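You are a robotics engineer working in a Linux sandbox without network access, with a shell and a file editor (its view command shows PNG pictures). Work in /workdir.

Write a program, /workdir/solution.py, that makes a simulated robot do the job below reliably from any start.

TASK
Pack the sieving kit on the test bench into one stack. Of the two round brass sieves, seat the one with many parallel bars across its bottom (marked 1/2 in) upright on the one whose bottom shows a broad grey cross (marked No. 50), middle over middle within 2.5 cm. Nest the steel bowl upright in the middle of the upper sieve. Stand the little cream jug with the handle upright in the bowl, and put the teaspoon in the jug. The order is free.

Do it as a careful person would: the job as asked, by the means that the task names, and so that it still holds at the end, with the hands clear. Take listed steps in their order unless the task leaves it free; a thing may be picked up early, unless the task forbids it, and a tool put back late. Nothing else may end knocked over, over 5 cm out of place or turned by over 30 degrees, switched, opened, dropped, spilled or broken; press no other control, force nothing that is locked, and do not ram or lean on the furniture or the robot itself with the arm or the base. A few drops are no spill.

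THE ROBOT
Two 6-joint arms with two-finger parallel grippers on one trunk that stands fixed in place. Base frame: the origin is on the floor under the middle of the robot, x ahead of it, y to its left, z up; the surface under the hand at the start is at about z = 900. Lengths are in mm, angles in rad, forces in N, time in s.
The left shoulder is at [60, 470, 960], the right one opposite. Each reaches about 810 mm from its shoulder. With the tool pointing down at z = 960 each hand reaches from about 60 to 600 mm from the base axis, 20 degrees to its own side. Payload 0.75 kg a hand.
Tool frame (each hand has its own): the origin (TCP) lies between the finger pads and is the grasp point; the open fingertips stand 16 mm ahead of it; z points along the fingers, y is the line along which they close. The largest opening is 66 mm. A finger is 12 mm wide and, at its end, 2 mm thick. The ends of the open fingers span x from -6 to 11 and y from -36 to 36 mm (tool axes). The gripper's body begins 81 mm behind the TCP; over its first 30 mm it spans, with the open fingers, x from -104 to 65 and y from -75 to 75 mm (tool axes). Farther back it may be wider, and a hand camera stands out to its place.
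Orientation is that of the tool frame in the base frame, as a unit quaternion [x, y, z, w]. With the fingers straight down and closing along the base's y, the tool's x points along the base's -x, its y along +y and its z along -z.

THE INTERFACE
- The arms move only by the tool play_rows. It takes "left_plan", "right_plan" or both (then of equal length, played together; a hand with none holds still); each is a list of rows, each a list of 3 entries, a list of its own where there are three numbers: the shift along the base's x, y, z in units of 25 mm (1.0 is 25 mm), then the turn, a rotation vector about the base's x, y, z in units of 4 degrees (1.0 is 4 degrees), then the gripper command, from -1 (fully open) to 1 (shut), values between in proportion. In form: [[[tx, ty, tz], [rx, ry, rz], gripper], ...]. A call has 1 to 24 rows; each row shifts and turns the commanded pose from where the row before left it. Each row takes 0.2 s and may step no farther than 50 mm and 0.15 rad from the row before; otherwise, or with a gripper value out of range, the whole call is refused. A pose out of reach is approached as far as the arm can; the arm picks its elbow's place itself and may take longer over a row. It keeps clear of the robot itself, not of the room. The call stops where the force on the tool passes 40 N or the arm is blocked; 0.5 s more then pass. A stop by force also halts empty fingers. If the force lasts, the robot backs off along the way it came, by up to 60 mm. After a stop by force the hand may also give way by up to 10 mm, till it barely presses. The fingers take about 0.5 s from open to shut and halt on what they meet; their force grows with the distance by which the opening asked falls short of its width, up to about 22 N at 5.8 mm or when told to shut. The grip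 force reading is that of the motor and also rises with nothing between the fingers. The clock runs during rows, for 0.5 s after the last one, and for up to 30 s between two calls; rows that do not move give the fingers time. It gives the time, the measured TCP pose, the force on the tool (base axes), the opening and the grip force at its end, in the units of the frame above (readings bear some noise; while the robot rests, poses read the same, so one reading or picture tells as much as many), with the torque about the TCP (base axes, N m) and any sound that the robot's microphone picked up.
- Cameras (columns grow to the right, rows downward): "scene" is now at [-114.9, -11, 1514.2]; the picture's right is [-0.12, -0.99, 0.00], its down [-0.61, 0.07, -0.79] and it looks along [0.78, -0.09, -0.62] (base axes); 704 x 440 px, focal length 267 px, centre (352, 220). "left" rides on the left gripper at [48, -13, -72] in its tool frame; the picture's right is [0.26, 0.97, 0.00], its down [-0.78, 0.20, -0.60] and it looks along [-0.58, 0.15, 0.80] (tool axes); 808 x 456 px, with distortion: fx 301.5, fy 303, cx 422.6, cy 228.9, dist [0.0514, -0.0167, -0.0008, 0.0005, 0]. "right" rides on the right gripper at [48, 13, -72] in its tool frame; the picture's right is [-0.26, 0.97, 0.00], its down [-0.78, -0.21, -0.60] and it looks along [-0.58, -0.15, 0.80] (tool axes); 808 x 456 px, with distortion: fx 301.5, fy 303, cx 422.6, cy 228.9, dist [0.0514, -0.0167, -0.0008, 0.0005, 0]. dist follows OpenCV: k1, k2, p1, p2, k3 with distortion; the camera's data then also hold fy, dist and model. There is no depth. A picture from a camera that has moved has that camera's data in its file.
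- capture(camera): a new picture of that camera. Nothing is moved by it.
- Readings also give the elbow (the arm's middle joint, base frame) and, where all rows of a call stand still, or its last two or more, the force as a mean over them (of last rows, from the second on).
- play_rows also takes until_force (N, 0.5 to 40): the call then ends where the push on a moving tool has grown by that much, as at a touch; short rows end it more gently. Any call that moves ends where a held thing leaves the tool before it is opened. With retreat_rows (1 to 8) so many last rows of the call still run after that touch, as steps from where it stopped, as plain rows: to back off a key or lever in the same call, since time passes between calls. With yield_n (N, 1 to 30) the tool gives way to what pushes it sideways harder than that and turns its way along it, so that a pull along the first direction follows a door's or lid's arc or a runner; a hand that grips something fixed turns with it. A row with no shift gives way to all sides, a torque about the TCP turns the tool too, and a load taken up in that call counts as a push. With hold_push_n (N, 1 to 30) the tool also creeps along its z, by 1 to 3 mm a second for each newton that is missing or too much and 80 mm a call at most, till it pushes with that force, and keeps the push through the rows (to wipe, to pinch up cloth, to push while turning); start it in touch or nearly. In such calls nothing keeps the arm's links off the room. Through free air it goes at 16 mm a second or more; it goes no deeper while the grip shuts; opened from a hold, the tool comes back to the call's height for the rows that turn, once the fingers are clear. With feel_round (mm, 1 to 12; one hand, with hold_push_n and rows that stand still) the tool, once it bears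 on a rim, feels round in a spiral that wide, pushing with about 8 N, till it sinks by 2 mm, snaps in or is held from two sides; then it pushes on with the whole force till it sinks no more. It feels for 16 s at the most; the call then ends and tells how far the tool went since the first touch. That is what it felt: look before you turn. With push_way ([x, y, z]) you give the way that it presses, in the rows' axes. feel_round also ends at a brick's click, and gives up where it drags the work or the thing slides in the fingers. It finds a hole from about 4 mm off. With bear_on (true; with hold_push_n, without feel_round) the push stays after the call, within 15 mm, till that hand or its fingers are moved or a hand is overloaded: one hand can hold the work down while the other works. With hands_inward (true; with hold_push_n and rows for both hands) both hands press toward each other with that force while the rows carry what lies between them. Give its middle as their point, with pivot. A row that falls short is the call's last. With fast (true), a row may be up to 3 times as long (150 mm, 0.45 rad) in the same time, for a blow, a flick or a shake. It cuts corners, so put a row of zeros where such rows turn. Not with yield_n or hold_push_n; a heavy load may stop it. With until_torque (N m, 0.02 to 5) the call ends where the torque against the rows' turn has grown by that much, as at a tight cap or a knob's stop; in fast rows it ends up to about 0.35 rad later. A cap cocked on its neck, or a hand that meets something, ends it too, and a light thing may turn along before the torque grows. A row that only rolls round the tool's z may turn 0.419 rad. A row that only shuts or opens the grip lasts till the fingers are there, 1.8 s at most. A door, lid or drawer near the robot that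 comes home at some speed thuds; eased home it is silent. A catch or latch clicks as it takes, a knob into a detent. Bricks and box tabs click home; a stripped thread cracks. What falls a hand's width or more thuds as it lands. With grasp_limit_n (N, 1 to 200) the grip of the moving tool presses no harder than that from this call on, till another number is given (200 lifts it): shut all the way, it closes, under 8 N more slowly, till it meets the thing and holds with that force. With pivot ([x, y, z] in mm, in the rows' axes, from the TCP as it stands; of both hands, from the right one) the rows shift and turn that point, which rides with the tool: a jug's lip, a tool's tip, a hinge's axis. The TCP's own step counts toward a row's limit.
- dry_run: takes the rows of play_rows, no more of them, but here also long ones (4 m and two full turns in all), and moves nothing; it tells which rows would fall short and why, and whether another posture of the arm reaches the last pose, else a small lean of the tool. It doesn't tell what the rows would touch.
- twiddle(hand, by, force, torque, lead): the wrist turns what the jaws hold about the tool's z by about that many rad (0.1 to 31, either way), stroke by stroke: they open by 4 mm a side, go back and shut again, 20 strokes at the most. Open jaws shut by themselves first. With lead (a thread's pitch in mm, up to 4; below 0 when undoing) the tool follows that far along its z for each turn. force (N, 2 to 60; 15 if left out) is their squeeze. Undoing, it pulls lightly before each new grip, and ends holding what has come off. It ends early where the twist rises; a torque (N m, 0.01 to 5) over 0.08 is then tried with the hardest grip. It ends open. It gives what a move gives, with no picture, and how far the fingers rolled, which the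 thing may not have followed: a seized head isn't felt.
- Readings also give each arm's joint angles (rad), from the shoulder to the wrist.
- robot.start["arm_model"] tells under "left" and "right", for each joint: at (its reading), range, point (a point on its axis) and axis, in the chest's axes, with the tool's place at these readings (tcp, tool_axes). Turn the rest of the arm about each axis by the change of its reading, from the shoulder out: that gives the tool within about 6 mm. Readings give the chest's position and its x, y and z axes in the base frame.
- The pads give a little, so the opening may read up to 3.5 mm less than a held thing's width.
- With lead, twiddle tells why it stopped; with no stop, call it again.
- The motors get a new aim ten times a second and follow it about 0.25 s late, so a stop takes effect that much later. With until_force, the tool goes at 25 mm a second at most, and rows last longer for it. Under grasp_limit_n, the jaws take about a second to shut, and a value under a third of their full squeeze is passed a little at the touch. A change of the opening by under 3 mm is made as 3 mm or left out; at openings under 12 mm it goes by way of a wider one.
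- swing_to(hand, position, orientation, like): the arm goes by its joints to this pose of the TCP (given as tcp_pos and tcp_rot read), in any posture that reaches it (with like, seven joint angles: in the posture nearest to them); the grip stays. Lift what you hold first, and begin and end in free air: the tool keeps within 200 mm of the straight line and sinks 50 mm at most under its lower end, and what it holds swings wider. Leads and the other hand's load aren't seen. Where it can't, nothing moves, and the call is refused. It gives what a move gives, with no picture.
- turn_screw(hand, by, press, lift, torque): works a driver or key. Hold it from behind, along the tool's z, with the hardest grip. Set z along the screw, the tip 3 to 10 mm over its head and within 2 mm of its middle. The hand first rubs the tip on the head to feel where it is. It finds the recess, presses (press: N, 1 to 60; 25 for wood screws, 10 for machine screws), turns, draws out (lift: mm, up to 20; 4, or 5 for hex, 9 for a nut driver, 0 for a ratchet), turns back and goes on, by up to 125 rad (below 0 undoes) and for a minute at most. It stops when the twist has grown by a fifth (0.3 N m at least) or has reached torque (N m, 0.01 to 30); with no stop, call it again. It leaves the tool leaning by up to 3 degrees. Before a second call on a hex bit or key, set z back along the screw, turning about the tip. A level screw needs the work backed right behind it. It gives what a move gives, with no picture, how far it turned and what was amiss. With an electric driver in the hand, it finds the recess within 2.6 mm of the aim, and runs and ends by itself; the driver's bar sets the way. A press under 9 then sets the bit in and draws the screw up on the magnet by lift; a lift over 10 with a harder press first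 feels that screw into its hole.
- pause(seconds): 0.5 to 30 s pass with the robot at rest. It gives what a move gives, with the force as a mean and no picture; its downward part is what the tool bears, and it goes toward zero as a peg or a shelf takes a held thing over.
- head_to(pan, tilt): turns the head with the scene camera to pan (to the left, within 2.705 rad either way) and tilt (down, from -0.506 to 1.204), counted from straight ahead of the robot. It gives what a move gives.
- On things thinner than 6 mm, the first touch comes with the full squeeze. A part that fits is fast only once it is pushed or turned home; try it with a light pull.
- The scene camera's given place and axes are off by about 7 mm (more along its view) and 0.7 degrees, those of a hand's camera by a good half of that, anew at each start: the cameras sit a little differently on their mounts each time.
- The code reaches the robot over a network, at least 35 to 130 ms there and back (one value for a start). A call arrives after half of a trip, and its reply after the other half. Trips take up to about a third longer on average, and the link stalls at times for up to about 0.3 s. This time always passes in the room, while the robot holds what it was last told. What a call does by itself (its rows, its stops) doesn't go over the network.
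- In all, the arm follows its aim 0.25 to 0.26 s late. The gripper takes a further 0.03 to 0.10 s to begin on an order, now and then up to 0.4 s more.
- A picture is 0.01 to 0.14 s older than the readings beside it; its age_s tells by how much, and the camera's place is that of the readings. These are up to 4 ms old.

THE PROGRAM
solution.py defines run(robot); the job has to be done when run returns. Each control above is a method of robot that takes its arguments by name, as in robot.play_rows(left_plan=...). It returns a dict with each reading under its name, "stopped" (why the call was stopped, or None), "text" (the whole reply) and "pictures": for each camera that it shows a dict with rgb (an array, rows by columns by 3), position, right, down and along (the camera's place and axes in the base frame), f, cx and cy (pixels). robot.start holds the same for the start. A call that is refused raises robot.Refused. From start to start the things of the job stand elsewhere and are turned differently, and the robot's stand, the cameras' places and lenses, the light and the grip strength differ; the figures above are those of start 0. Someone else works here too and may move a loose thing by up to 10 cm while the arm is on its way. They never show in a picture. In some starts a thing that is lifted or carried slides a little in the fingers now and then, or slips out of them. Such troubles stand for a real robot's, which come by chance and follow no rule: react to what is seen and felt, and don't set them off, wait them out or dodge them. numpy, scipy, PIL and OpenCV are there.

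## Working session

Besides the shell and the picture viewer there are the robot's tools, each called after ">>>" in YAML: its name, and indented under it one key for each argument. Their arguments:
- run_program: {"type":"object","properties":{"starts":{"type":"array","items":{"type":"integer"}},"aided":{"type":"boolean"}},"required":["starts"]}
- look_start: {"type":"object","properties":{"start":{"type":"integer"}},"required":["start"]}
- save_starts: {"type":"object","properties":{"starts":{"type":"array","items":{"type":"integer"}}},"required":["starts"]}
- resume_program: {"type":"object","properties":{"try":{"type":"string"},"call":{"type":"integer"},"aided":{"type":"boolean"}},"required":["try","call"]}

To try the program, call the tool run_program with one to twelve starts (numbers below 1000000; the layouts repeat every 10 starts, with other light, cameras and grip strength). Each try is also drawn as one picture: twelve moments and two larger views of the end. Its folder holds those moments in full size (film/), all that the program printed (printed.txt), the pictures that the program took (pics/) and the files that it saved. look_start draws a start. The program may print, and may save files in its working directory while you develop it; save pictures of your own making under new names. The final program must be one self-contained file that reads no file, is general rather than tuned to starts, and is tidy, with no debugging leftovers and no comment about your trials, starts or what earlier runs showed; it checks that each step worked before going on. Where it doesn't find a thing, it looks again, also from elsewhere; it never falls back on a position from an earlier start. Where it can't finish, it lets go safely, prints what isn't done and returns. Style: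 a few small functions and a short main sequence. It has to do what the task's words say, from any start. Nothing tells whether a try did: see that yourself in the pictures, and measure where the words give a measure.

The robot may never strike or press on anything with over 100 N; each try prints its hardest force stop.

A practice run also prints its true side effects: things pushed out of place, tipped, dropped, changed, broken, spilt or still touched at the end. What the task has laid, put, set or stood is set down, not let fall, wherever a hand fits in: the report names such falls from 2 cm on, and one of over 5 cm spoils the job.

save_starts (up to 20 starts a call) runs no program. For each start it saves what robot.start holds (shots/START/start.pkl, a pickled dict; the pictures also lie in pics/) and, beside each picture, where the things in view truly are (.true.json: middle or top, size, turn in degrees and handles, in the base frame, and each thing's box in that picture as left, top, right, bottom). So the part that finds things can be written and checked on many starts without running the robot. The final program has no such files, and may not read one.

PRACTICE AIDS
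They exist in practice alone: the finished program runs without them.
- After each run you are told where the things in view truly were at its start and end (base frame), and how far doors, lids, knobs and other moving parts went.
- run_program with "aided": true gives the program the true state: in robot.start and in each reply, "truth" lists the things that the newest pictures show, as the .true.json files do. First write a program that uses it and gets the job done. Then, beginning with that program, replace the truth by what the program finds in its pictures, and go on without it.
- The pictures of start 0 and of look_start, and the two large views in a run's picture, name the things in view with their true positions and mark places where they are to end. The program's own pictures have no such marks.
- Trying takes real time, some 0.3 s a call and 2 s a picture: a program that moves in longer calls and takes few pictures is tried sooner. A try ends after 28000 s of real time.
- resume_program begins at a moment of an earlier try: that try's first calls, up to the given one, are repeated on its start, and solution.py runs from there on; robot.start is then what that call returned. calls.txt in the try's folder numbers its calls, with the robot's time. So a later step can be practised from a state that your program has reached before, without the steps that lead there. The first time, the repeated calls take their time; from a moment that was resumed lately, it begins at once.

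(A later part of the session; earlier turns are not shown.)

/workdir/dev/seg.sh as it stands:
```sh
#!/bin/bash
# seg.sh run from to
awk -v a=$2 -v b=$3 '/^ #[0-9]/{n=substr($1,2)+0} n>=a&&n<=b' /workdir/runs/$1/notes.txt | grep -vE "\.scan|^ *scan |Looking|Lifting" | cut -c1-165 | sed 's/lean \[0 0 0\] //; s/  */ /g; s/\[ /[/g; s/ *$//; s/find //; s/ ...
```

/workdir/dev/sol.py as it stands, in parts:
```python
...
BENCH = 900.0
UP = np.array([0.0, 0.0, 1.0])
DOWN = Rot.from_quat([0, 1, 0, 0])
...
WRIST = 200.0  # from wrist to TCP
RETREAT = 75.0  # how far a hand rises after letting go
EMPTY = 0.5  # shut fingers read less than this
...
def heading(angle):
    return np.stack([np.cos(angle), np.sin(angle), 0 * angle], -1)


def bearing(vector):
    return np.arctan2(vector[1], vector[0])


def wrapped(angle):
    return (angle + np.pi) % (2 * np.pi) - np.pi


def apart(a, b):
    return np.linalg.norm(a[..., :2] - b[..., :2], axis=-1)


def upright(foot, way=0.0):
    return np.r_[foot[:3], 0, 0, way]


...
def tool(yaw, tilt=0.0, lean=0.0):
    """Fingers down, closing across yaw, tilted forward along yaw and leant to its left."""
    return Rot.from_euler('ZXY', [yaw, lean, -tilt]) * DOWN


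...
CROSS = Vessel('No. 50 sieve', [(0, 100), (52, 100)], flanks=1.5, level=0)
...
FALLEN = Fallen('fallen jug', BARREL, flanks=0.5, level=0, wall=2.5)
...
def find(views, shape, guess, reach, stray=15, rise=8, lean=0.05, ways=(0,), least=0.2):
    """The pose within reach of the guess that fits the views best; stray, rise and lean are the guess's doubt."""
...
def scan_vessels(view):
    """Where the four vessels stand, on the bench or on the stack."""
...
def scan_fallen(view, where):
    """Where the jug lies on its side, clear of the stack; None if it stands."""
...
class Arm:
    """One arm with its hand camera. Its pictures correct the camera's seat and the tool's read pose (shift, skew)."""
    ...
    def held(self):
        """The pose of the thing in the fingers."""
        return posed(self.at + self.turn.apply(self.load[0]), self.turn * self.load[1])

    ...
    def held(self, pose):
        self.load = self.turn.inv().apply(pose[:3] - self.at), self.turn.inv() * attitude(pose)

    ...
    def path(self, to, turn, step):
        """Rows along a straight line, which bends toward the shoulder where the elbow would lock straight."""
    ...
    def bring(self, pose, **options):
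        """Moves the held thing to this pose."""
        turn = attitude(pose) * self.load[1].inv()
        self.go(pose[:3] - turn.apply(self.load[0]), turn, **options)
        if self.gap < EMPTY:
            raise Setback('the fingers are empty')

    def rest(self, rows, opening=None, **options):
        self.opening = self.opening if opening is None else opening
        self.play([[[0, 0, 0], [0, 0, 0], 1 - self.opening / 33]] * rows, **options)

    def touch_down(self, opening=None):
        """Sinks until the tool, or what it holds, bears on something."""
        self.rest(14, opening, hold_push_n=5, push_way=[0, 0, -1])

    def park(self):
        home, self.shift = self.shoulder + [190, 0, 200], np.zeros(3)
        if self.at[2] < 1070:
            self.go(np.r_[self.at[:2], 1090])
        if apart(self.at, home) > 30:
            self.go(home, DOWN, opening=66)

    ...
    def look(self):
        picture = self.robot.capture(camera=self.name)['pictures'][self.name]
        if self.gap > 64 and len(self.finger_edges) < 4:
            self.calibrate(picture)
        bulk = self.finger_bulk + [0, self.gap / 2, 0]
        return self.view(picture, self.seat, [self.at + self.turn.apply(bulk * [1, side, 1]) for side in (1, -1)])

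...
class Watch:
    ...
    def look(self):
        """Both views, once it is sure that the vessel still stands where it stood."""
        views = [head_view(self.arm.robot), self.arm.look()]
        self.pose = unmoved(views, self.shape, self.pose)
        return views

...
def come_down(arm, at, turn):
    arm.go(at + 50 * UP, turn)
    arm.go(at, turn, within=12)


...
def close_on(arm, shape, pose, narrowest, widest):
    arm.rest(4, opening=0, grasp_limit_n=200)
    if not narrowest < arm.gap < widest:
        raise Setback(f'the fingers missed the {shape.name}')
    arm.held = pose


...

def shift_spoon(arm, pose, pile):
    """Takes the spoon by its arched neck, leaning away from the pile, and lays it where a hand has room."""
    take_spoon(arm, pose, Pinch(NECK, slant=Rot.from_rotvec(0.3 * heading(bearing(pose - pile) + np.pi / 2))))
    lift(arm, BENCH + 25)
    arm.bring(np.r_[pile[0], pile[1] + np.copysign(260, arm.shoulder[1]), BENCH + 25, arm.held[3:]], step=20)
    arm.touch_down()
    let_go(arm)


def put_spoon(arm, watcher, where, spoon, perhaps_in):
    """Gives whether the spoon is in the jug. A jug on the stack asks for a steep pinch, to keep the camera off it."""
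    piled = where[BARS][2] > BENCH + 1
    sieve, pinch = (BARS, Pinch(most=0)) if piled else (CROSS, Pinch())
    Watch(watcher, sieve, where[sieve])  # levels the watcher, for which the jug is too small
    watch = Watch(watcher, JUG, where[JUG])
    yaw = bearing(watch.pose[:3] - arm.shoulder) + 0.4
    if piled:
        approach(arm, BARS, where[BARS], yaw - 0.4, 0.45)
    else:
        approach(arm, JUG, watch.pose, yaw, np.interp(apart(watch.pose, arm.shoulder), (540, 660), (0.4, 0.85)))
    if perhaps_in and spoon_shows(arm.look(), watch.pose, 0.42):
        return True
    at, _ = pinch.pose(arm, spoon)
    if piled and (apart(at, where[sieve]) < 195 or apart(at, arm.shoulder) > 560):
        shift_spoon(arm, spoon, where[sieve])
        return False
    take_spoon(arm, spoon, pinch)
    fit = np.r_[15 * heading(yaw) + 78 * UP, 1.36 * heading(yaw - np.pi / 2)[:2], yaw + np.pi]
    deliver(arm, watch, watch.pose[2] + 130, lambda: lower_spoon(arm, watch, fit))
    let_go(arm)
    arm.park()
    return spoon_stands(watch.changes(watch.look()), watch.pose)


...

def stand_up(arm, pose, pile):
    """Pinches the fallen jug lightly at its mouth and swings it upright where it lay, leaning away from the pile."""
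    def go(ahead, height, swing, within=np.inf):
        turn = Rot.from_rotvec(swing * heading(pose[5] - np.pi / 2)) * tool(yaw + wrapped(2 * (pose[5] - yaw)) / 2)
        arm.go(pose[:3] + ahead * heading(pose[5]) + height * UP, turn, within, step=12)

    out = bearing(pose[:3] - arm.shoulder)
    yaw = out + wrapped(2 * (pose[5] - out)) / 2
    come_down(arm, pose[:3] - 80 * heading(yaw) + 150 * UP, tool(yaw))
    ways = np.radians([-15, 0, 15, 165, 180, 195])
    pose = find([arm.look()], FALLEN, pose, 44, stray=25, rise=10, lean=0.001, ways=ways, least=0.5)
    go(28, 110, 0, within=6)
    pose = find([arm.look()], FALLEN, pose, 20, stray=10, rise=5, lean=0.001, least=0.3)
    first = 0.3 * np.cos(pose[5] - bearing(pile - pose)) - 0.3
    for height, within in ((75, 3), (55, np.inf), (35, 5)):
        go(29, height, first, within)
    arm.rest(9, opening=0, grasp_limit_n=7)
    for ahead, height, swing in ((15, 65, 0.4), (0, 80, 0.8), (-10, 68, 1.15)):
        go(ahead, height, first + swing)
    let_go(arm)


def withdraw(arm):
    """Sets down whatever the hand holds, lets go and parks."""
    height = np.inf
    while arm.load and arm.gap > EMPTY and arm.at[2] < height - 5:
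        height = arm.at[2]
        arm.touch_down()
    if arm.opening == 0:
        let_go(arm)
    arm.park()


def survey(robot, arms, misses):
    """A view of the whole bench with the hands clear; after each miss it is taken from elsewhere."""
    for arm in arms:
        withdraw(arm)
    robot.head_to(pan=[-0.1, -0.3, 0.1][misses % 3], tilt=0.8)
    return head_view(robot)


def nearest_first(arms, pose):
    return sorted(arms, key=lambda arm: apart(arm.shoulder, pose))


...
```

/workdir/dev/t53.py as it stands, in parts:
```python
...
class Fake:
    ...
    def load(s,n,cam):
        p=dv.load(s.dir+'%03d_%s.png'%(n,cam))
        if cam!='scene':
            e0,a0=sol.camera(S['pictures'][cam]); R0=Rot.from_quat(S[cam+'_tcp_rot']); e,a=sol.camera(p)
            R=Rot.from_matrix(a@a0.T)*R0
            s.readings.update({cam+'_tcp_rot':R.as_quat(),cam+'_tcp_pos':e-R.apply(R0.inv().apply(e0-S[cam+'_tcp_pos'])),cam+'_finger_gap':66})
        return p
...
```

```bash
cd /workdir && python3 - <<'EOF'
s=open('dev/sol.py').read()
a=s.index('def stand_up('); b=s.index('def withdraw(')
s=s[:a]+'''def stand_up(arm, pose, pile):
    """Takes the fallen jug by its neck, carries it to where a hand has room and swings it upright."""
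    def go(height, within=np.inf):
        turn = slant * tool(out + np.clip(wrapped(pose[5] - out), -2.8, 2.8))
        arm.go(pose[:3] + 29 * heading(pose[5]) + 35 * UP - turn.apply(height * UP), turn, within, step=12)

    out = bearing(pose[:3] - arm.shoulder)
    slant = Rot.from_rotvec(np.interp(apart(pose, arm.shoulder), (500, 620), (0, 0.45)) * heading(out - np.pi / 2))
    yaw = out + wrapped(2 * (pose[5] - out)) / 2
    come_down(arm, pose[:3] + slant.apply(150 * UP - 80 * heading(yaw)), slant * tool(yaw))
    ways = np.radians([-15, 0, 15, 165, 180, 195])
    pose = find([arm.look()], FALLEN, pose, 44, stray=25, rise=10, lean=0.001, ways=ways, least=0.5)
    go(75, within=6)
    pose = find([arm.look()], FALLEN, pose, 20, stray=10, rise=5, lean=0.001, least=0.3)
    for height, within in ((40, 3), (20, np.inf), (0, 5)):
        go(height, within)
    close_on(arm, FALLEN, pose, 48, 70)
    go(55)
    spot = roomy_spot(arm, pile) + 90 * UP
    arm.go(spot, step=20)
    arm.go(spot, tool(bearing(spot - arm.shoulder), 1.45), within=8)
    arm.touch_down()
    let_go(arm)


'''+s[b:]
s=s.replace('''def shift_spoon(arm, pose, pile):''','''def roomy_spot(arm, pile):
    return np.r_[pile[0], pile[1] + np.copysign(260, arm.shoulder[1]), BENCH]


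def shift_spoon(arm, pose, pile):''')
s=s.replace('''arm.bring(np.r_[pile[0], pile[1] + np.copysign(260, arm.shoulder[1]), BENCH + 25, arm.held[3:]], step=20)''','''arm.bring(np.r_[roomy_spot(arm, pile) + 25 * UP, arm.held[3:]], step=20)''')
open('dev/sol.py','w').write(s)
EOF
cat > dev/topple.py <<'EOF'
"""dev only: stands the fallen jug up again and again, laying it down elsewhere in between"""
import sys, numpy as np, sol, spy, tap
from sol import *
def jug(robot):
    return [(np.round(t['centre']).astype(int).tolist(),t['tilt']) for t in robot.truth if 'jug' in t['name'] or 'spoon' in t['name']]
def run(robot, cases):
    log=[]
    def main(robot):
        readings = dict(robot.start)
        arms = [sol.Arm(robot, name, readings) for name in ('left', 'right')]
        lg=sol.let_go; S={}
        def let_go(arm):
            S['at'],S['turn']=arm.at,arm.turn; lg(arm)
        sol.let_go=let_go
        todo=list(cases); fails=0
        while fails<4:
            try:
                view = sol.survey(robot, arms, fails); where = sol.scan_vessels(view); f = sol.scan_fallen(view, where)
                log.append('see %s %s'%(jug(robot), None if f is None else (f[:2].round().astype(int).tolist(),int(np.degrees(f[5])))))
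                if f is not None:
                    arm=sol.nearest_first(arms,f)[0]; fails+=1
                    sol.stand_up(arm, f, where[sol.CROSS]); continue
                if not todo or 'at' not in S: break
                dx,dy,way=todo.pop(0); fails=0; log.append('lay %s'%((dx,dy,way),))
                t=[t for t in robot.truth if 'jug' in t['name']][0]
                at=S['at']; turn=S['turn']
                arm.go(at+80*UP-turn.apply(40*UP),turn,opening=66); arm.go(at-turn.apply(50*UP)+3*UP,turn,within=4); arm.go(at,turn,within=4,step=10)
                arm.rest(4,opening=0); arm.go(at+25*UP,turn)
                to=where[CROSS][:3]+[dx,dy,0]; out=bearing(to-arm.shoulder); way=np.radians(way)
                yaw=out+np.clip(wrapped(way-out),-2.8,2.8)
                arm.go(at+25*UP,tool(yaw,0.0)); to=to+29*heading(yaw)
                arm.go(to+70*UP,tool(yaw),step=20); arm.go(to+40*UP,tool(yaw),within=6); lg(arm)
            except sol.Setback as e: log.append('  setback %s'%str(e)[-70:]); fails+=1
    sol.run=main
    spy.run(robot)
    print('\n'.join(log))
EOF
cat > solution.py <<'EOF'
import sys; sys.path.insert(0,'/workdir/dev')
import topple, tap
tap.Tap.jug=True
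def run(robot): topple.run(robot, [(0,-190,-90),(0,-200,180)])
EOF
```

```text
(no output)
```

>>> resume_program:
  try: "083_start251"
  call: 160
  aided: true

```text
start 251: the program ran to its end; ended at 467 s after 168 calls; force stops 0; side effects: none; picture: runs/087_start251/film.png
truly, at the start (base frame, mm): test sieve middle [427.0, 249.0, 926.0], turned 179.0 degrees; test sieve middle [430.0, 30.0, 926.0], turned 0.0 degrees; weighing bowl middle [400.0, -377.0, 930.0], turned -115.0 degrees; creamer jug middle [381.0, -224.0, 937.0], turned 3.0 degrees; teaspoon middle [410.0, -115.0, 907.0], turned 0.0 degrees; pan of damp stone middle [410.0, 490.0, 952.0], turned -87.0 degrees; pan of damp stone middle [410.0, 490.0, 917.0], turned -90.0 degrees; tin of asphalt binder middle [410.0, 660.0, 927.0], turned 0.0 degrees; sample cup middle [560.0, 490.0, 955.0], turned 0.0 degrees; asphalt core middle [410.0, 770.0, 931.0], turned 0.0 degrees; bench balance tare key middle [549.0, -405.0, 938.0], slid to -0.0 (shut 0.0, open 3.0); gauge plunger middle [655.0, -50.0, 1093.0], slid to -0.0 (shut 0.0, open 75.0); sample oven door middle [495.0, 823.0, 1137.0], turned to 0.0 degrees (shut 0.0, open 110.0); hot plate dial middle [584.0, 235.0, 939.0], turned to 0.0 degrees (shut 0.0, open 140.0)
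truly, at the end (base frame, mm): test sieve middle [428.0, 27.0, 978.0], turned 162.0 degrees; test sieve middle [430.0, 30.0, 926.0], turned 0.0 degrees; weighing bowl middle [433.0, 30.0, 986.0], turned -92.0 degrees; creamer jug middle [454.0, -231.0, 937.0], turned -22.0 degrees; teaspoon middle [434.0, -238.0, 962.0], turned 55.0 degrees; pan of damp stone middle [410.0, 490.0, 952.0], turned -87.0 degrees; pan of damp stone middle [410.0, 490.0, 917.0], turned -90.0 degrees; bench balance middle [660.0, -340.0, 929.0], turned -90.0 degrees; gauge plunger middle [655.0, -50.0, 1093.0], slid to -0.0 (shut 0.0, open 75.0); tin of asphalt binder middle [410.0, 660.0, 927.0], turned 0.0 degrees; sample cup middle [560.0, 490.0, 955.0], turned 0.0 degrees; core height gauge middle [680.0, -50.0, 1040.0], turned -90.0 degrees; asphalt core middle [410.0, 770.0, 931.0], turned 0.0 degrees; bags drawer middle [490.0, -150.0, 696.0], slid to 0.0 (shut 0.0, open 368.0); sample oven door middle [495.0, 823.0, 1137.0], turned to 0.0 degrees (shut 0.0, open 110.0)
truly, parts that move: bench balance tare key slides from 0 (shut) to 3 (open) mm: -0 at the start, -0 to -0 on the way, -0 at the end; gauge plunger slides from 0 (shut) to 75 (open) mm: -0 at the start, -0 to -0 on the way, -0 at the end; sample oven door turns from 0 (shut) to 110 (open) degrees: 0 at the start, 0 to 0 on the way, 0 at the end; hot plate dial turns from 0 (shut) to 140 (open) degrees: 0 at the start, 0 to 0 on the way, 0 at the end; bags drawer slides from 0 (shut) to 368 (open) mm: 0 at the start, 0 to 0 on the way, 0 at the end; sample oven power switch turns from -12 (shut) to 12 (open) degrees: -12 at the start, -12 to -12 on the way, -12 at the end
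see [([402, -194, 925], 86), ([428, -164, 909], 7)] ([407, -187], 221)
see [([470, -227, 925], 86), ([502, -196, 909], 11)] ([476, -222], 36)
see [([432, -257, 937], 0), ([442, -250, 971], 83)] None
lay (0, -190, -90)
see [([441, -178, 925], 86), ([453, -220, 909], 21)] ([464, -180], 93)
see [([448, -237, 937], 0), ([423, -238, 967], 119)] None
lay (0, -200, 180)
see [([422, -169, 925], 86), ([385, -174, 910], 15)] ([436, -182], 182)
see [([454, -231, 937], 0), ([434, -238, 962], 58)] None
```

```bash
cd /workdir && dev/seg.sh 087_start251 0 62 | cut -c1-150
```

```text
== survey []
== stand_up [right]
 #3 r d [94 230 -71] at [342 -246 1102] F [-11 -9 -8] gap 65.6 ([402, -194, 925], 86) ([428, -164, 909], 7)
 #4 r d [4 6 -52] at [350 -238 1055] F [1 0 6] gap 65.6 ([402, -194, 925], 86) ([428, -164, 909], 7)
 [r5] fallen jug q0.72 [397 -186 893] d[-10 2 -7] lean [0 0 397] ERR [3 -2 5] true [393 -184 888] tilt 86 yaw -50.0
 #6 r d [70 70 -52] at [418 -169 996] F [-15 -13 -7] gap 65.6 ([402, -194, 925], 86) ([428, -164, 909], 7)
 #7 r d [2 1 7] at [419 -167 999] F [-11 -10 -7] gap 65.6 ([402, -194, 925], 86) ([428, -164, 909], 7)
 [r8] fallen jug q0.47 [395 -192 901] d[-2 -6 9] lean [0 0 400] ERR [2 -8 14] true [393 -184 888] tilt 86 yaw -50.0
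 #9 r d [-2 -6 -23] at [419 -170 975] F [11 10 4] gap 65.6 ([402, -194, 925], 86) ([428, -164, 909], 7)
 #10 r d [-2 -3 1] at [417 -172 969] F [18 15 3] gap 65.6 ([402, -194, 925], 86) ([428, -164, 909], 7)
 #11 r d [0 -1 8] at [417 -174 976] F [14 11 2] gap 65.6 ([402, -194, 925], 86) ([428, -164, 909], 7)
 #12 r d [0 1 -20] at [417 -174 964] F [11 9 3] gap 65.6 ([402, -194, 925], 86) ([428, -164, 909], 7)
 #13 r d [0 1 -27] at [417 -175 948] F [3 1 6] gap 65.6 ([402, -194, 925], 86) ([428, -164, 909], 7)
 #14 r d [0 1 -12] at [416 -174 934] F [-3 -3 3] gap 65.6 ([402, -194, 925], 86) ([428, -164, 909], 7)
 #15 r d [0 0 0] at [417 -174 933] F [1 0 5] gap 59.1 ([402, -194, 925], 89) ([428, -166, 909], 10)
 #16 r d [0 1 58] at [416 -173 972] F [-4 -4 -8] gap 59.1 ([402, -194, 965], 91) ([427, -166, 945], 10)
 #17 r d [21 -59 18] at [440 -228 992] F [18 12 1] gap 59.1 ([426, -250, 984], 90) ([452, -221, 965], 10)
 #18 r d [-4 -4 -2] at [437 -232 996] F [13 7 -2] gap 59.1 ([436, -247, 973], 33) ([462, -223, 993], 51)
 #19 r d [0 0 -6] at [437 -232 996] F [14 8 -2] gap 59.1 ([436, -247, 973], 33) ([462, -224, 992], 51)
 #20 r d [0 0 -6] at [436 -232 995] F [13 8 -3] gap 59.1 ([436, -247, 972], 33) ([462, -224, 992], 51)
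 #21 r d [0 0 -5] at [437 -232 996] F [14 8 -2] gap 59.1 ([436, -248, 972], 33) ([462, -225, 992], 52)
 #22 r PUSH 3.4s [0 0 0] at [437 -234 970] F [0 1 9] gap 59.1 ([433, -249, 942], 32) ([458, -226, 962], 52)
== let_go [right]
 #23 r d [0 0 0] at [436 -235 968] F [2 1 6] gap 65.9 ([470, -227, 925], 86) ([502, -196, 909], 11)
 #24 r d [0 0 30] at [433 -235 978] F [3 -3 -7] gap 65.9 ([470, -227, 925], 86) ([502, -196, 909], 11)
 #25 r d [3 0 64] at [438 -234 1042] F [0 2 -10] gap 65.9 ([470, -227, 925], 86) ([502, -196, 909], 11)
== survey []
 #26 r d [0 0 48] at [440 -232 1089] F [2 0 -10] gap 65.9 ([470, -227, 925], 86) ([502, -196, 909], 11)
 #27 r d [-190 -238 71] at [250 -470 1177] F [-4 0 -11] gap 65.9 ([470, -227, 925], 86) ([502, -196, 909], 11)
== stand_up [right]
 #30 r d [162 200 -77] at [408 -274 1100] F [-13 -9 -10] gap 65.9 ([470, -227, 925], 86) ([502, -196, 909], 11)
 #31 r d [3 4 -50] at [414 -267 1052] F [6 3 6] gap 65.9 ([470, -227, 925], 86) ([502, -196, 909], 11)
 [r32] fallen jug q0.67 [463 -217 894] d[-12 5 -6] lean [0 0 37] ERR [2 0 6] true [461 -217 888] tilt 86 yaw -50.0
 #33 r d [73 68 -49] at [485 -201 999] F [-20 -14 -6] gap 65.9 ([470, -227, 925], 86) ([502, -196, 909], 11)
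 [r34] fallen jug q0.44 [461 -224 906] d[-2 -7 12] lean [0 0 40] ERR [0 -8 19] true [461 -217 888] tilt 86 yaw -50.0
 #35 r d [-1 -4 -18] at [485 -202 978] F [11 8 6] gap 65.9 ([470, -227, 925], 86) ([502, -196, 909], 11)
 #36 r d [-1 -3 3] at [485 -206 973] F [18 11 5] gap 65.9 ([470, -227, 925], 86) ([502, -196, 909], 11)
 #37 r d [-1 0 8] at [484 -206 976] F [22 13 4] gap 65.9 ([470, -227, 925], 86) ([502, -196, 909], 11)
 #38 r d [0 1 5] at [483 -206 978] F [6 3 -6] gap 65.9 ([470, -227, 925], 86) ([502, -196, 909], 11)
 #39 r d [0 1 -17] at [484 -206 966] F [22 12 4] gap 65.9 ([470, -227, 925], 86) ([502, -196, 909], 11)
 #40 r d [0 0 -25] at [483 -206 946] F [16 9 4] gap 65.9 ([470, -227, 925], 86) ([502, -196, 909], 11)
 #41 r d [1 1 -5] at [482 -206 946] F [-5 -3 -3] gap 65.9 ([470, -227, 925], 86) ([502, -196, 909], 11)
 #42 r d [1 1 -5] at [483 -206 947] F [-16 -11 -4] gap 65.9 ([470, -227, 925], 86) ([502, -196, 909], 11)
 #43 r d [0 0 -6] at [484 -205 941] F [-18 -10 -4] gap 65.9 ([470, -227, 925], 86) ([502, -196, 909], 11)
 #44 r d [0 0 0] at [484 -205 941] F [-17 -11 1] gap 60.5 ([469, -226, 925], 87) ([502, -196, 909], 10)
 #45 r d [0 -1 55] at [483 -205 980] F [-7 -5 -10] gap 60.5 ([468, -227, 965], 88) ([501, -197, 947], 5)
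 #46 r d [-45 -29 10] at [442 -232 992] F [17 12 2] gap 60.5 ([427, -254, 977], 88) ([459, -224, 959], 5)
 #47 r d [-4 -2 -2] at [438 -233 994] F [14 9 -3] gap 60.5 ([442, -245, 966], 31) ([468, -225, 987], 53)
 #48 r d [0 -1 -4] at [438 -234 994] F [15 8 -2] gap 60.5 ([442, -247, 966], 30) ([469, -227, 987], 54)
 #49 r d [0 0 -4] at [439 -234 995] F [13 6 -1] gap 60.5 ([443, -247, 967], 30) ([469, -227, 988], 54)
 #50 r d [-1 0 -5] at [439 -234 996] F [12 10 -3] gap 60.5 ([443, -247, 967], 30) ([469, -227, 988], 54)
 #51 r PUSH 3.4s [0 0 0] at [439 -236 975] F [0 0 9] gap 60.5 ([439, -248, 942], 31) ([466, -228, 963], 54)
== let_go [right]
 #52 r d [0 0 0] at [438 -236 971] F [1 1 7] gap 65.9 ([437, -252, 942], 25) ([461, -233, 966], 59)
 #53 r d [0 0 30] at [435 -237 982] F [3 -3 -7] gap 65.9 ([432, -257, 937], 0) ([437, -263, 969], 96)
 #54 r d [3 1 64] at [441 -236 1045] F [2 2 -8] gap 65.9 ([432, -257, 937], 0) ([442, -250, 971], 83)
== survey []
 #55 r d [0 0 45] at [442 -234 1089] F [2 0 -9] gap 65.9 ([432, -257, 937], 0) ([442, -250, 971], 83)
 #56 r d [-192 -236 71] at [249 -470 1176] F [-5 1 -10] gap 65.9 ([432, -257, 937], 0) ([442, -250, 971], 83)
 #59 r d [162 215 -101] at [410 -257 1080] F [2 0 6] gap 65.9 ([432, -257, 937], 0) ([442, -250, 971], 83)
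 #60 r d [-6 -3 -76] at [404 -258 1004] F [-1 3 3] gap 65.9 ([432, -257, 937], 0) ([442, -250, 971], 83)
 #61 r d [36 22 -28] at [435 -239 970] F [-11 -6 0] gap 65.9 ([432, -255, 937], 0) ([443, -252, 971], 83)
 #62 r d [4 3 6] at [440 -235 976] F [-10 -9 0] gap 65.9 ([432, -254, 937], 0) ([443, -251, 971], 83)
```

```bash
cd /workdir && python3 - <<'EOF'
import pickle,numpy as np
from scipy.spatial.transform import Rotation as Rot
L=pickle.load(open('runs/087_start251/log.pkl','rb'))
st=pickle.load(open('shots/0/start.pkl','rb'))
for j in st['arm_model']['right']['joints'] if 'joints' in st['arm_model']['right'] else [st['arm_model']['right']]: print(j)
for n in (17,18,19,20,21,22):
    r=L[n][2]; z=Rot.from_quat(r['right_tcp_rot']).apply([0,0,1])
    print(n,np.round(r['right_joint angles'],2),'tilt',np.degrees(np.arccos(-z[2])).round(),r['right_elbow'],[l for l in r['text'].split('\n') if not l.startswith(('left','right','chest','head','time'))])
EOF
```

```text
{'at': [0.86027, 0.07627, 0.0, 1.12766, 0.00035, 1.94814, 0.85626], 'range': [[-3.05433, 3.05433], [-1.81514, 1.22173], [0.0, 0.0], [0.03491, 3.10669], [-3.05433, 3.05433], [-1.8326, 2.19911], [-3.05433, 3.05433]], 'point': [[60.0, -470.0, -48.0], [60.0, -470.0, 0.0], [60.0, -470.0, 0.0], [113.6, -407.7, 294.6], [235.4, -266.2, 366.3], [296.3, -195.4, 402.2], [295.5, -196.2, 297.5]], 'axis': [[0.0, 0.0, 1.0], [-0.758, 0.6522, 0.0], [0.0, 0.0, 0.0], [-0.758, 0.6522, 0.0], [0.6088, 0.7076, 0.3588], [-0.7581, 0.6521, 0.0004], [-0.007, -0.0076, -0.9999]], 'slides': [False, False, False, False, False, False, False], 'tcp': [294.9, -196.9, 202.5], 'tool_axes': [[-1.0, -0.0034, 0.0062], [-0.0034, 1.0, -0.0076], [-0.0062, -0.0076, -1.0]]}
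17 [ 0.57  0.35  0.    1.32  0.    1.51 -0.14] tilt 2.0 [193.9, -385.1, 1221.0] []
18 [ 0.54 -0.11  0.    2.23  0.71  0.09 -0.75] tilt 55.0 [82.0, -457.1, 1265.0] []
19 [ 0.54 -0.11  0.    2.24  0.9   0.08 -0.94] tilt 56.0 [82.0, -457.1, 1265.0] []
20 [ 0.54 -0.11  0.    2.24  0.9   0.08 -0.94] tilt 56.0 [81.2, -456.9, 1265.0] []
21 [ 0.54 -0.12  0.    2.24  1.07  0.06 -1.1 ] tilt 57.0 [81.2, -456.9, 1265.0] []
22 [ 0.54 -0.06  0.    2.32  2.79  0.15 -2.83] tilt 59.0 [95.1, -448.9, 1262.9] []
```

```bash
cd /workdir && sed -i 's/arm.go(spot, tool(bearing(spot - arm.shoulder), 1.45), within=8)/arm.go(spot, tool(bearing(spot - arm.shoulder) + ASKEW, 1.45), within=8)/; s/yaw = bearing(watch.pose\[:3\] - arm.shoulder) + 0.4/yaw = bearing(watch.pose[:3] - arm.shoulder) + ASKEW/; s/approach(arm, BARS, where\[BARS\], yaw - 0.4, 0.45)/approach(arm, BARS, where[BARS], yaw - ASKEW, 0.45)/; s/^RETREAT = 75.0/ASKEW = 0.4  # with this yaw a tool can swing up to level without the wrist locking straight\nRETREAT = 75.0/' dev/sol.py && diff dev/sol.py dev/sol_v12.py | grep -c . ; sed -i 's/\[(0,-190,-90),(0,-200,180)\]/[(0,-190,-90),(0,-170,180),(20,-190,135),(0,-175,0)]/' solution.py
```

```text
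55
```

>>> resume_program:
  try: "083_start251"
  call: 160
  aided: true

```text
start 251: the program ran to its end; ended at 509 s after 177 calls; force stops 0; side effects: creamer jug was let fall 2 cm into its place; picture: runs/088_start251/film.png
truly, at the start (base frame, mm): test sieve middle [427.0, 249.0, 926.0], turned 179.0 degrees; test sieve middle [430.0, 30.0, 926.0], turned 0.0 degrees; weighing bowl middle [400.0, -377.0, 930.0], turned -115.0 degrees; creamer jug middle [381.0, -224.0, 937.0], turned 3.0 degrees; teaspoon middle [410.0, -115.0, 907.0], turned 0.0 degrees; pan of damp stone middle [410.0, 490.0, 952.0], turned -87.0 degrees; pan of damp stone middle [410.0, 490.0, 917.0], turned -90.0 degrees; tin of asphalt binder middle [410.0, 660.0, 927.0], turned 0.0 degrees; sample cup middle [560.0, 490.0, 955.0], turned 0.0 degrees; asphalt core middle [410.0, 770.0, 931.0], turned 0.0 degrees; bench balance tare key middle [549.0, -405.0, 938.0], slid to -0.0 (shut 0.0, open 3.0); gauge plunger middle [655.0, -50.0, 1093.0], slid to -0.0 (shut 0.0, open 75.0); sample oven door middle [495.0, 823.0, 1137.0], turned to 0.0 degrees (shut 0.0, open 110.0); hot plate dial middle [584.0, 235.0, 939.0], turned to 0.0 degrees (shut 0.0, open 140.0)
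truly, at the end (base frame, mm): test sieve middle [428.0, 27.0, 978.0], turned 162.0 degrees; test sieve middle [430.0, 30.0, 926.0], turned 0.0 degrees; weighing bowl middle [433.0, 30.0, 986.0], turned -92.0 degrees; creamer jug middle [409.0, -236.0, 937.0], turned -46.0 degrees; teaspoon middle [385.0, -234.0, 967.0], turned 11.0 degrees; pan of damp stone middle [410.0, 490.0, 952.0], turned -87.0 degrees; pan of damp stone middle [410.0, 490.0, 917.0], turned -90.0 degrees; tin of asphalt binder middle [410.0, 660.0, 927.0], turned 0.0 degrees; bench balance tare key middle [549.0, -405.0, 938.0], slid to -0.0 (shut 0.0, open 3.0); sample cup middle [560.0, 490.0, 955.0], turned 0.0 degrees; asphalt core middle [410.0, 770.0, 931.0], turned 0.0 degrees; sample oven door middle [495.0, 823.0, 1137.0], turned to 0.0 degrees (shut 0.0, open 110.0)
truly, parts that move: bench balance tare key slides from 0 (shut) to 3 (open) mm: -0 at the start, -0 to -0 on the way, -0 at the end; gauge plunger slides from 0 (shut) to 75 (open) mm: -0 at the start, -0 to -0 on the way, -0 at the end; sample oven door turns from 0 (shut) to 110 (open) degrees: 0 at the start, 0 to 0 on the way, 0 at the end; hot plate dial turns from 0 (shut) to 140 (open) degrees: 0 at the start, 0 to 0 on the way, 0 at the end; bags drawer slides from 0 (shut) to 368 (open) mm: 0 at the start, 0 to 0 on the way, 0 at the end
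['#169 ng left the tool; the commanded pose is now the measured one']
see [([402, -194, 925], 86), ([428, -164, 909], 7)] ([407, -187], 221)
see [([446, -237, 937], 0), ([427, -251, 966], 119)] None
lay (0, -190, -90)
see [([434, -252, 937], 0), ([420, -265, 963], 125)] None
lay (0, -170, 180)
see [([449, -135, 925], 86), ([411, -137, 909], 11)] ([462, -148], 173)
see [([450, -228, 937], 0), ([449, -206, 973], 85)] None
lay (20, -190, 135)
see [([462, -152, 925], 86), ([426, -135, 909], 16)] ([467, -161], 135)
see [([451, -231, 937], 0), ([449, -208, 972], 85)] None
lay (0, -175, 0)
see [([432, -154, 925], 86), ([468, -139, 909], 2)] ([444, -146], -2)
  setback e held thing left the tool; the commanded pose is now the measured one
see [([409, -236, 937], 0), ([385, -234, 967], 120)] None
```

```bash
cd /workdir && dev/seg.sh 088_start251 15 24 | cut -c1-150; echo; dev/seg.sh 088_start251 30 46 | cut -c1-150;echo;  dev/seg.sh 088_start251 152 175 | cut -c1-150; grep -A1 -B2 "PUSH" runs/088_start251/notes.txt | cut -c1-150 | tail -22
```

```text
 #15 r d [0 0 -11] at [416 -173 938] F [-4 -5 1] gap 65.6 ([402, -194, 925], 86) ([428, -164, 909], 7)
 #16 r d [0 0 0] at [415 -174 935] F [-6 -6 0] gap 59.9 ([402, -194, 925], 86) ([428, -164, 909], 8)
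 #17 r d [2 1 57] at [417 -172 978] F [-6 -4 -8] gap 59.9 ([404, -193, 968], 88) ([429, -163, 951], 8)
 #18 r d [20 -60 12] at [440 -228 988] F [17 11 0] gap 59.9 ([428, -249, 978], 88) ([453, -219, 961], 8)
 #19 r d [-3 -4 2] at [433 -233 1008] F [2 2 5] gap 59.9 ([445, -236, 980], 4) ([452, -216, 1015], 82)
 #20 r d [4 1 -18] at [437 -234 989] F [-2 -2 5] gap 59.9 ([448, -237, 960], 6) ([459, -220, 994], 81)
 #21 r PUSH 3.4s [0 0 0] at [438 -233 967] F [-3 -1 7] gap 59.9 ([450, -236, 938], 5) ([460, -219, 972], 82)
== let_go [right]
 #22 r d [0 0 0] at [438 -233 967] F [0 1 1] gap 65.9 ([446, -237, 937], 0) ([427, -250, 966], 119)
 #23 r d [0 0 30] at [435 -234 974] F [-2 0 -12] gap 65.9 ([446, -237, 937], 0) ([427, -251, 966], 119)
 #24 r d [3 0 67] at [442 -233 1041] F [0 0 -11] gap 65.9 ([446, -237, 937], 0) ([427, -251, 966], 119)
== survey []

 #30 r d [-3 -6 -74] at [411 -271 979] F [3 2 7] gap 65.9 ([446, -237, 937], 0) ([427, -251, 966], 119)
 #31 r d [-1 -3 -5] at [411 -274 974] F [2 2 7] gap 65.9 ([446, -237, 937], 0) ([427, -251, 966], 119)
 #32 r d [27 41 -8] at [435 -236 963] F [-10 -5 6] gap 65.9 ([446, -237, 937], 0) ([427, -251, 966], 119)
 #33 r d [4 3 4] at [439 -232 966] F [-12 -5 4] gap 65.9 ([446, -236, 937], 0) ([427, -251, 966], 119)
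 #34 r d [0 0 0] at [440 -232 966] F [-8 -3 3] gap 59.1 ([450, -235, 938], 0) ([435, -248, 963], 126)
 #35 r d [-1 -1 26] at [440 -233 977] F [1 -2 -13] gap 59.1 ([450, -237, 948], 2) ([435, -250, 974], 125)
 #36 r d [-1 0 12] at [439 -235 978] F [2 -2 -14] gap 59.1 ([440, -245, 947], 15) ([427, -249, 977], 112)
 #37 r d [0 0 3] at [439 -235 978] F [1 0 -14] gap 59.1 ([440, -245, 948], 15) ([427, -249, 977], 112)
 #38 r d [-4 41 -8] at [439 -235 978] F [2 1 -12] gap 59.1 ([440, -245, 948], 15) ([428, -249, 978], 113)
 #39 r d [-4 41 -38] at [440 -236 978] F [2 2 -13] gap 59.1 ([440, -246, 948], 16) ([428, -250, 978], 112)
 #40 r d [-5 42 -38] at [440 -236 979] F [2 2 -12] gap 59.1 ([440, -246, 948], 16) ([428, -250, 978], 112)
 #41 r d [-5 42 -39] at [441 -238 978] F [1 -1 -15] gap 59.1 ([441, -248, 947], 16) ([429, -251, 977], 112)
 #42 r d [-6 44 -38] at [441 -237 978] F [0 2 -13] gap 59.1 ([441, -247, 948], 16) ([429, -251, 978], 112)
== let_go [right]
 #43 r d [0 0 0] at [441 -237 980] F [0 2 -11] gap 65.9 ([434, -252, 937], 0) ([421, -265, 963], 125)
 #44 r d [0 0 30] at [442 -237 1010] F [-1 1 -11] gap 65.9 ([434, -252, 937], 0) ([421, -265, 963], 125)
 #45 r d [-1 0 45] at [442 -236 1054] F [3 -1 -10] gap 65.9 ([434, -252, 937], 0) ([420, -265, 963], 125)
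== survey []
 #46 r d [0 0 36] at [444 -236 1083] F [4 -3 -8] gap 65.9 ([434, -252, 937], 0) ([420, -265, 963], 125)

 #153 r d [111 330 -84] at [356 -146 1098] F [-13 -14 -11] gap 65.9 ([432, -154, 925], 86) ([468, -139, 909], 2)
 #154 r d [7 2 -48] at [362 -141 1054] F [2 2 7] gap 65.9 ([432, -154, 925], 86) ([468, -139, 909], 2)
 [r155] fallen jug q0.62 [438 -147 895] d[-6 -1 -5] lean [0 0 3] ERR [6 -7 8] true [431 -141 888] tilt 86 yaw -86.0
 #156 r d [104 -5 -48] at [466 -148 999] F [-20 -16 -9] gap 65.9 ([432, -154, 925], 86) ([468, -139, 909], 2)
 #157 r d [0 2 6] at [468 -147 1005] F [-21 -17 -9] gap 65.9 ([432, -154, 925], 86) ([468, -139, 909], 2)
 [r158] fallen jug q0.45 [432 -150 900] d[-6 -3 5] lean [0 0 7] ERR [1 -10 12] true [431 -141 888] tilt 86 yaw -86.0
 #159 r d [-7 0 -30] at [462 -147 958] F [23 18 3] gap 65.9 ([432, -154, 925], 86) ([468, -139, 909], 2)
 #160 r d [-2 0 17] at [461 -147 973] F [14 12 -1] gap 65.9 ([432, -154, 925], 86) ([468, -139, 909], 2)
 #161 r d [0 0 -19] at [459 -146 959] F [20 16 3] gap 65.9 ([432, -154, 925], 86) ([468, -139, 909], 2)
 #162 r d [2 0 -24] at [459 -146 940] F [14 12 4] gap 65.9 ([432, -154, 925], 86) ([468, -139, 909], 2)
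 #163 r d [2 -1 -6] at [460 -147 940] F [-4 -3 -1] gap 65.9 ([432, -154, 925], 86) ([468, -139, 909], 2)
 #164 r d [1 1 -5] at [460 -148 940] F [-18 -14 -4] gap 65.9 ([432, -154, 925], 86) ([468, -139, 909], 2)
 #165 r d [1 1 -5] at [461 -147 935] F [-19 -13 -5] gap 65.9 ([432, -154, 925], 86) ([468, -139, 909], 2)
 #166 r d [0 0 0] at [462 -146 934] F [-13 -9 0] gap 58.6 ([433, -156, 926], 91) ([468, -140, 910], 6)
 #167 r d [-2 0 55] at [460 -147 974] F [-8 -7 -9] gap 58.6 ([431, -157, 966], 92) ([466, -141, 947], 8)
 #168 r d [-23 -84 16] at [440 -228 992] F [17 12 3] gap 60.2 ([419, -238, 945], 18) ([445, -223, 975], 67)
 #169 r d [-3 -3 -2] at [439 -229 993] F [-9 -5 -4] gap 0.0 the held thing left the tool; the commanded pose is now the ([409, -236, 937], 0) ([385, -
!! SETBACK (stopped in row 1 (right hand): the held thing left the tool; the commanded pose is now the measured one,)
== survey []
== let_go [right]
 #170 r d [0 0 0] at [439 -229 993] F [2 0 1] gap 21.9 ([409, -236, 937], 0) ([385, -234, 967], 120)
 #171 r d [0 0 30] at [438 -230 1017] F [-8 -4 -8] gap 21.9 ([409, -236, 937], 0) ([385, -234, 967], 120)
 #172 r d [1 0 51] at [440 -228 1073] F [-14 -9 -11] gap 21.9 ([409, -236, 937], 0) ([385, -234, 967], 120)
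 #173 r d [-190 -242 87] at [258 -469 1166] F [10 0 9] gap 65.9 ([409, -236, 937], 0) ([385, -234, 967], 120)
 #19 r d [-3 -4  2] at [ 433 -233 1008] F [2 2 5] gap 59.9   ([445, -236, 980], 4) ([452, -216, 1015], 82)
 #20 r d [  4   1 -18] at [ 437 -234  989] F [-2 -2  5] gap 59.9   ([448, -237, 960], 6) ([459, -220, 994], 81)
 #21 r PUSH 3.4s [0 0 0] at [ 438 -233  967] F [-3 -1  7] gap 59.9   ([450, -236, 938], 5) ([460, -219, 972], 82)
== let_go ['right']
--
 #81 r d [-1  2 -5] at [ 436 -231 1003] F [3 1 6] gap 59.7   ([451, -227, 969], 2) ([458, -212, 1005], 86)
 #82 r d [  2  -1 -13] at [ 435 -232  990] F [-6  0  3] gap 59.7   ([450, -229, 955], 2) ([458, -213, 991], 84)
 #83 r PUSH 3.4s [0 0 0] at [ 437 -232  973] F [-2 -1  8] gap 59.7   ([451, -228, 938], 2) ([459, -212, 974], 84)
== let_go ['right']
--
 #124 r d [ 0  4 -9] at [ 435 -231  999] F [-1  2  5] gap 59.9   ([448, -230, 967], 1) ([447, -208, 1002], 86)
 #125 r d [ 2 -1 -9] at [ 435 -233  988] F [-8  0  3] gap 59.9   ([448, -232, 956], 1) ([448, -210, 991], 85)
 #126 r PUSH 3.5s [0 0 0] at [ 438 -232  970] F [ 0 -1 11] gap 59.9   ([452, -231, 938], 1) ([450, -208, 973], 85)
== let_go ['right']
```

```bash
cd /workdir && cat > solution.py <<'EOF'
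import sys; sys.path.insert(0,'/workdir/dev')
import sol, numpy as np
from sol import *
def run(robot):
    readings = dict(robot.start)
    arms = [sol.Arm(robot, name, readings) for name in ('left', 'right')]
    for arm in arms: arm.park()
    arm=arms[1]
    for twist in (2.8,-0.5,-1.2,-2,-2.8):
        at=np.array([410,-140,1060.]); out=bearing(at-arm.shoulder)
        arm.go(at,tool(out+twist,0.25*np.cos(twist)),within=10)
        to=np.array([400,-220,1130.]); turn=tool(bearing(to-arm.shoulder)+0.4,1.36+0.25*np.cos(twist))
        try:
            arm.go(to,turn,within=8,step=20)
        except Setback as e: print(e)
        print(twist,(arm.at-to).round(),np.degrees((turn*arm.turn.inv()).magnitude()).round(),np.round(readings['right_joint angles'],1))
        arm.park()
        print('   park',(arm.at-arm.shoulder-[190,0,200]).round(),np.degrees((DOWN*arm.turn.inv()).magnitude()).round(),np.round(readings['right_joint angles'],1))
EOF
```

```text
(no output)
```

>>> run_program:
  starts: [251]
  aided: true

```text
start 251: the program ran to its end; ended at 73 s after 22 calls; force stops 0; side effects: none; picture: runs/089_start251/film.png
truly, at the start (base frame, mm): test sieve middle [427.0, 249.0, 926.0], turned 179.0 degrees; test sieve middle [430.0, 30.0, 926.0], turned 0.0 degrees; weighing bowl middle [400.0, -377.0, 930.0], turned -115.0 degrees; creamer jug middle [381.0, -224.0, 937.0], turned 3.0 degrees; teaspoon middle [410.0, -115.0, 907.0], turned 0.0 degrees; pan of damp stone middle [410.0, 490.0, 952.0], turned -87.0 degrees; pan of damp stone middle [410.0, 490.0, 917.0], turned -90.0 degrees; tin of asphalt binder middle [410.0, 660.0, 927.0], turned 0.0 degrees; sample cup middle [560.0, 490.0, 955.0], turned 0.0 degrees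; asphalt core middle [410.0, 770.0, 931.0], turned 0.0 degrees; bench balance tare key middle [549.0, -405.0, 938.0], slid to -0.0 (shut 0.0, open 3.0); gauge plunger middle [655.0, -50.0, 1093.0], slid to -0.0 (shut 0.0, open 75.0); sample oven door middle [495.0, 823.0, 1137.0], turned to 0.0 degrees (shut 0.0, open 110.0); hot plate dial middle [584.0, 235.0, 939.0], turned to 0.0 degrees (shut 0.0, open 140.0)
truly, at the end (base frame, mm): test sieve middle [427.0, 249.0, 926.0], turned 179.0 degrees; test sieve middle [430.0, 30.0, 926.0], turned 0.0 degrees; weighing bowl middle [400.0, -377.0, 930.0], turned -115.0 degrees; creamer jug middle [381.0, -224.0, 937.0], turned 3.0 degrees; teaspoon middle [410.0, -115.0, 907.0], turned 0.0 degrees; pan of damp stone middle [410.0, 490.0, 952.0], turned -87.0 degrees; pan of damp stone middle [410.0, 490.0, 917.0], turned -90.0 degrees; tin of asphalt binder middle [410.0, 660.0, 927.0], turned 0.0 degrees; sample cup middle [560.0, 490.0, 955.0], turned 0.0 degrees; bench balance tare key middle [549.0, -405.0, 938.0], slid to -0.0 (shut 0.0, open 3.0); asphalt core middle [410.0, 770.0, 931.0], turned 0.0 degrees; sample oven door middle [495.0, 823.0, 1137.0], turned to 0.0 degrees (shut 0.0, open 110.0)
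truly, parts that move: bench balance tare key slides from 0 (shut) to 3 (open) mm: -0 at the start, -0 to -0 on the way, -0 at the end; gauge plunger slides from 0 (shut) to 75 (open) mm: -0 at the start, -0 to -0 on the way, -0 at the end; sample oven door turns from 0 (shut) to 110 (open) degrees: 0 at the start, 0 to 0 on the way, 0 at the end; hot plate dial turns from 0 (shut) to 140 (open) degrees: 0 at the start, 0 to 0 on the way, 0 at the end; bags drawer slides from 0 (shut) to 368 (open) mm: 0 at the start, 0 to 0 on the way, 0 at the end
2.8 [-1.  2.  0.] 0.0 [ 0.4 -0.3  0.   2.   1.1  0.7 -1.3]
   park [-4. -3.  8.] 2.0 [-0.  -0.5  0.   1.7 -0.   1.9 -0. ]
-0.5 [3. 4. 6.] 1.0 [ 0.3 -0.2  0.   2.3  2.1  0.8 -2.2]
   park [-1. -0. -1.] 0.0 [ 0.  -0.5  0.   1.7  0.   1.9 -0. ]
-1.2 [3. 3. 5.] 1.0 [ 0.3 -0.3  0.   2.2  1.8  0.7 -2. ]
   park [-2. -0. -1.] 0.0 [-0.  -0.5  0.   1.7  0.   1.9 -0. ]
-2 [0. 4. 4.] 1.0 [ 0.4 -0.3  0.   2.1  1.3  0.7 -1.5]
   park [-2.  2. -2.] 1.0 [ 0.  -0.5  0.   1.7  0.   1.9  0. ]
-2.8 [4. 5. 3.] 2.0 [ 0.4 -0.3  0.   2.   1.   0.7 -1.2]
   park [-2.  2.  0.] 1.0 [ 0.  -0.5  0.   1.7  0.   1.9  0. ]
```

```bash
cd /workdir && cat > solution.py <<'EOF'
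import sys; sys.path.insert(0,'/workdir/dev')
import sol, numpy as np
from sol import *
def run(robot):
    readings = dict(robot.start)
    arms = [sol.Arm(robot, name, readings) for name in ('left', 'right')]
    for arm in arms: arm.park()
    arm=arms[1]
    for x,y,twist in ((395,-290,2.8),(395,-290,0),(395,-290,-0.5),(395,-290,-1.2),(395,-290,-2.8),(490,-240,-1.2),(490,-240,-2.5)):
        at=np.array([x,y,1060.]); out=bearing(at-arm.shoulder)
        arm.go(at,tool(out+twist),within=10)
        turn=tool(out+0.4,1.45)
        try:
            arm.go(at,turn,within=8)
        except Setback as e: print(e)
        print(x,twist,(arm.at-at).round(),np.degrees((turn*arm.turn.inv()).magnitude()).round(),np.round(readings['right_joint angles'],1))
        arm.park()
        print('   park',(arm.at-arm.shoulder-[190,0,200]).round(),np.degrees((DOWN*arm.turn.inv()).magnitude()).round(),np.round(readings['right_joint angles'],1))
EOF
```

```text
(no output)
```

>>> run_program:
  starts: [251]
  aided: true

```text
start 251: the program ran to its end; ended at 91 s after 49 calls; force stops 0; side effects: none; picture: runs/090_start251/film.png
truly, at the start (base frame, mm): test sieve middle [427.0, 249.0, 926.0], turned 179.0 degrees; test sieve middle [430.0, 30.0, 926.0], turned 0.0 degrees; weighing bowl middle [400.0, -377.0, 930.0], turned -115.0 degrees; creamer jug middle [381.0, -224.0, 937.0], turned 3.0 degrees; teaspoon middle [410.0, -115.0, 907.0], turned 0.0 degrees; pan of damp stone middle [410.0, 490.0, 952.0], turned -87.0 degrees; pan of damp stone middle [410.0, 490.0, 917.0], turned -90.0 degrees; tin of asphalt binder middle [410.0, 660.0, 927.0], turned 0.0 degrees; sample cup middle [560.0, 490.0, 955.0], turned 0.0 degrees; asphalt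 core middle [410.0, 770.0, 931.0], turned 0.0 degrees; bench balance tare key middle [549.0, -405.0, 938.0], slid to -0.0 (shut 0.0, open 3.0); gauge plunger middle [655.0, -50.0, 1093.0], slid to -0.0 (shut 0.0, open 75.0); sample oven door middle [495.0, 823.0, 1137.0], turned to 0.0 degrees (shut 0.0, open 110.0); hot plate dial middle [584.0, 235.0, 939.0], turned to 0.0 degrees (shut 0.0, open 140.0)
truly, at the end (base frame, mm): test sieve middle [427.0, 249.0, 926.0], turned 179.0 degrees; test sieve middle [430.0, 30.0, 926.0], turned 0.0 degrees; weighing bowl middle [400.0, -377.0, 930.0], turned -115.0 degrees; creamer jug middle [381.0, -224.0, 937.0], turned 3.0 degrees; teaspoon middle [410.0, -115.0, 907.0], turned 0.0 degrees; pan of damp stone middle [410.0, 490.0, 952.0], turned -87.0 degrees; bench balance tare key middle [549.0, -405.0, 938.0], slid to -0.0 (shut 0.0, open 3.0); pan of damp stone middle [410.0, 490.0, 917.0], turned -90.0 degrees; tin of asphalt binder middle [410.0, 660.0, 927.0], turned 0.0 degrees; sample cup middle [560.0, 490.0, 955.0], turned 0.0 degrees; bench balance middle [660.0, -340.0, 929.0], turned -90.0 degrees; asphalt core middle [410.0, 770.0, 931.0], turned 0.0 degrees; sample oven door middle [495.0, 823.0, 1137.0], turned to 0.0 degrees (shut 0.0, open 110.0)
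truly, parts that move: bench balance tare key slides from 0 (shut) to 3 (open) mm: -0 at the start, -0 to -0 on the way, -0 at the end; gauge plunger slides from 0 (shut) to 75 (open) mm: -0 at the start, -0 to -0 on the way, -0 at the end; sample oven door turns from 0 (shut) to 110 (open) degrees: 0 at the start, 0 to 0 on the way, 0 at the end; hot plate dial turns from 0 (shut) to 140 (open) degrees: 0 at the start, 0 to 0 on the way, 0 at the end; bags drawer slides from 0 (shut) to 368 (open) mm: 0 at the start, 0 to 0 on the way, 0 at the end
395 2.8 [ 6.  1. -3.] 2.0 [ 0.1 -0.3  0.   2.5  2.   0.8 -2.3]
   park [-0.  2. 12.] 2.0 [ 0.  -0.5  0.   1.7 -0.   2.  -0. ]
395 0 [4. 4. 4.] 1.0 [ 0.1 -0.3  0.   2.5  2.   0.9 -2.3]
   park [-2.  1. 12.] 2.0 [ 0.  -0.5  0.   1.7 -0.   2.  -0. ]
395 -0.5 [4. 4. 4.] 1.0 [ 0.1 -0.3  0.   2.5  2.   0.9 -2.3]
   park [-1.  1. 13.] 2.0 [ 0.  -0.5  0.   1.7 -0.   2.  -0. ]
395 -1.2 [ 0. -1. -1.] 1.0 [ 0.1 -0.3  0.   2.5  2.   0.9 -2.3]
   park [-1.  1. 12.] 2.0 [ 0.  -0.5  0.   1.7 -0.   2.  -0. ]
395 -2.8 [ 0.  6. -4.] 25.0 [ 0.5 -0.4  0.   2.5 -3.1  0.1  3.1]
   park [140. 177. -74.] 74.0 [ 0.5 -0.5  0.   2.4 -3.1 -0.1  3. ]
490 -1.2 [-88. -52.  32.] 26.0 [ 0.4 -0.5  0.   2.4 -2.3 -0.1  2.3]
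   park [135. 150. -67.] 62.0 [ 0.4 -0.6  0.   2.3 -3.1 -0.4  3.1]
490 -2.5 [-2. -1.  3.] 1.0 [ 0.2  0.   0.   2.2 -1.  -0.8  0.8]
   park [100.  94. -25.] 41.0 [ 0.3 -0.5  0.   1.9 -3.1 -1.2  3. ]
```

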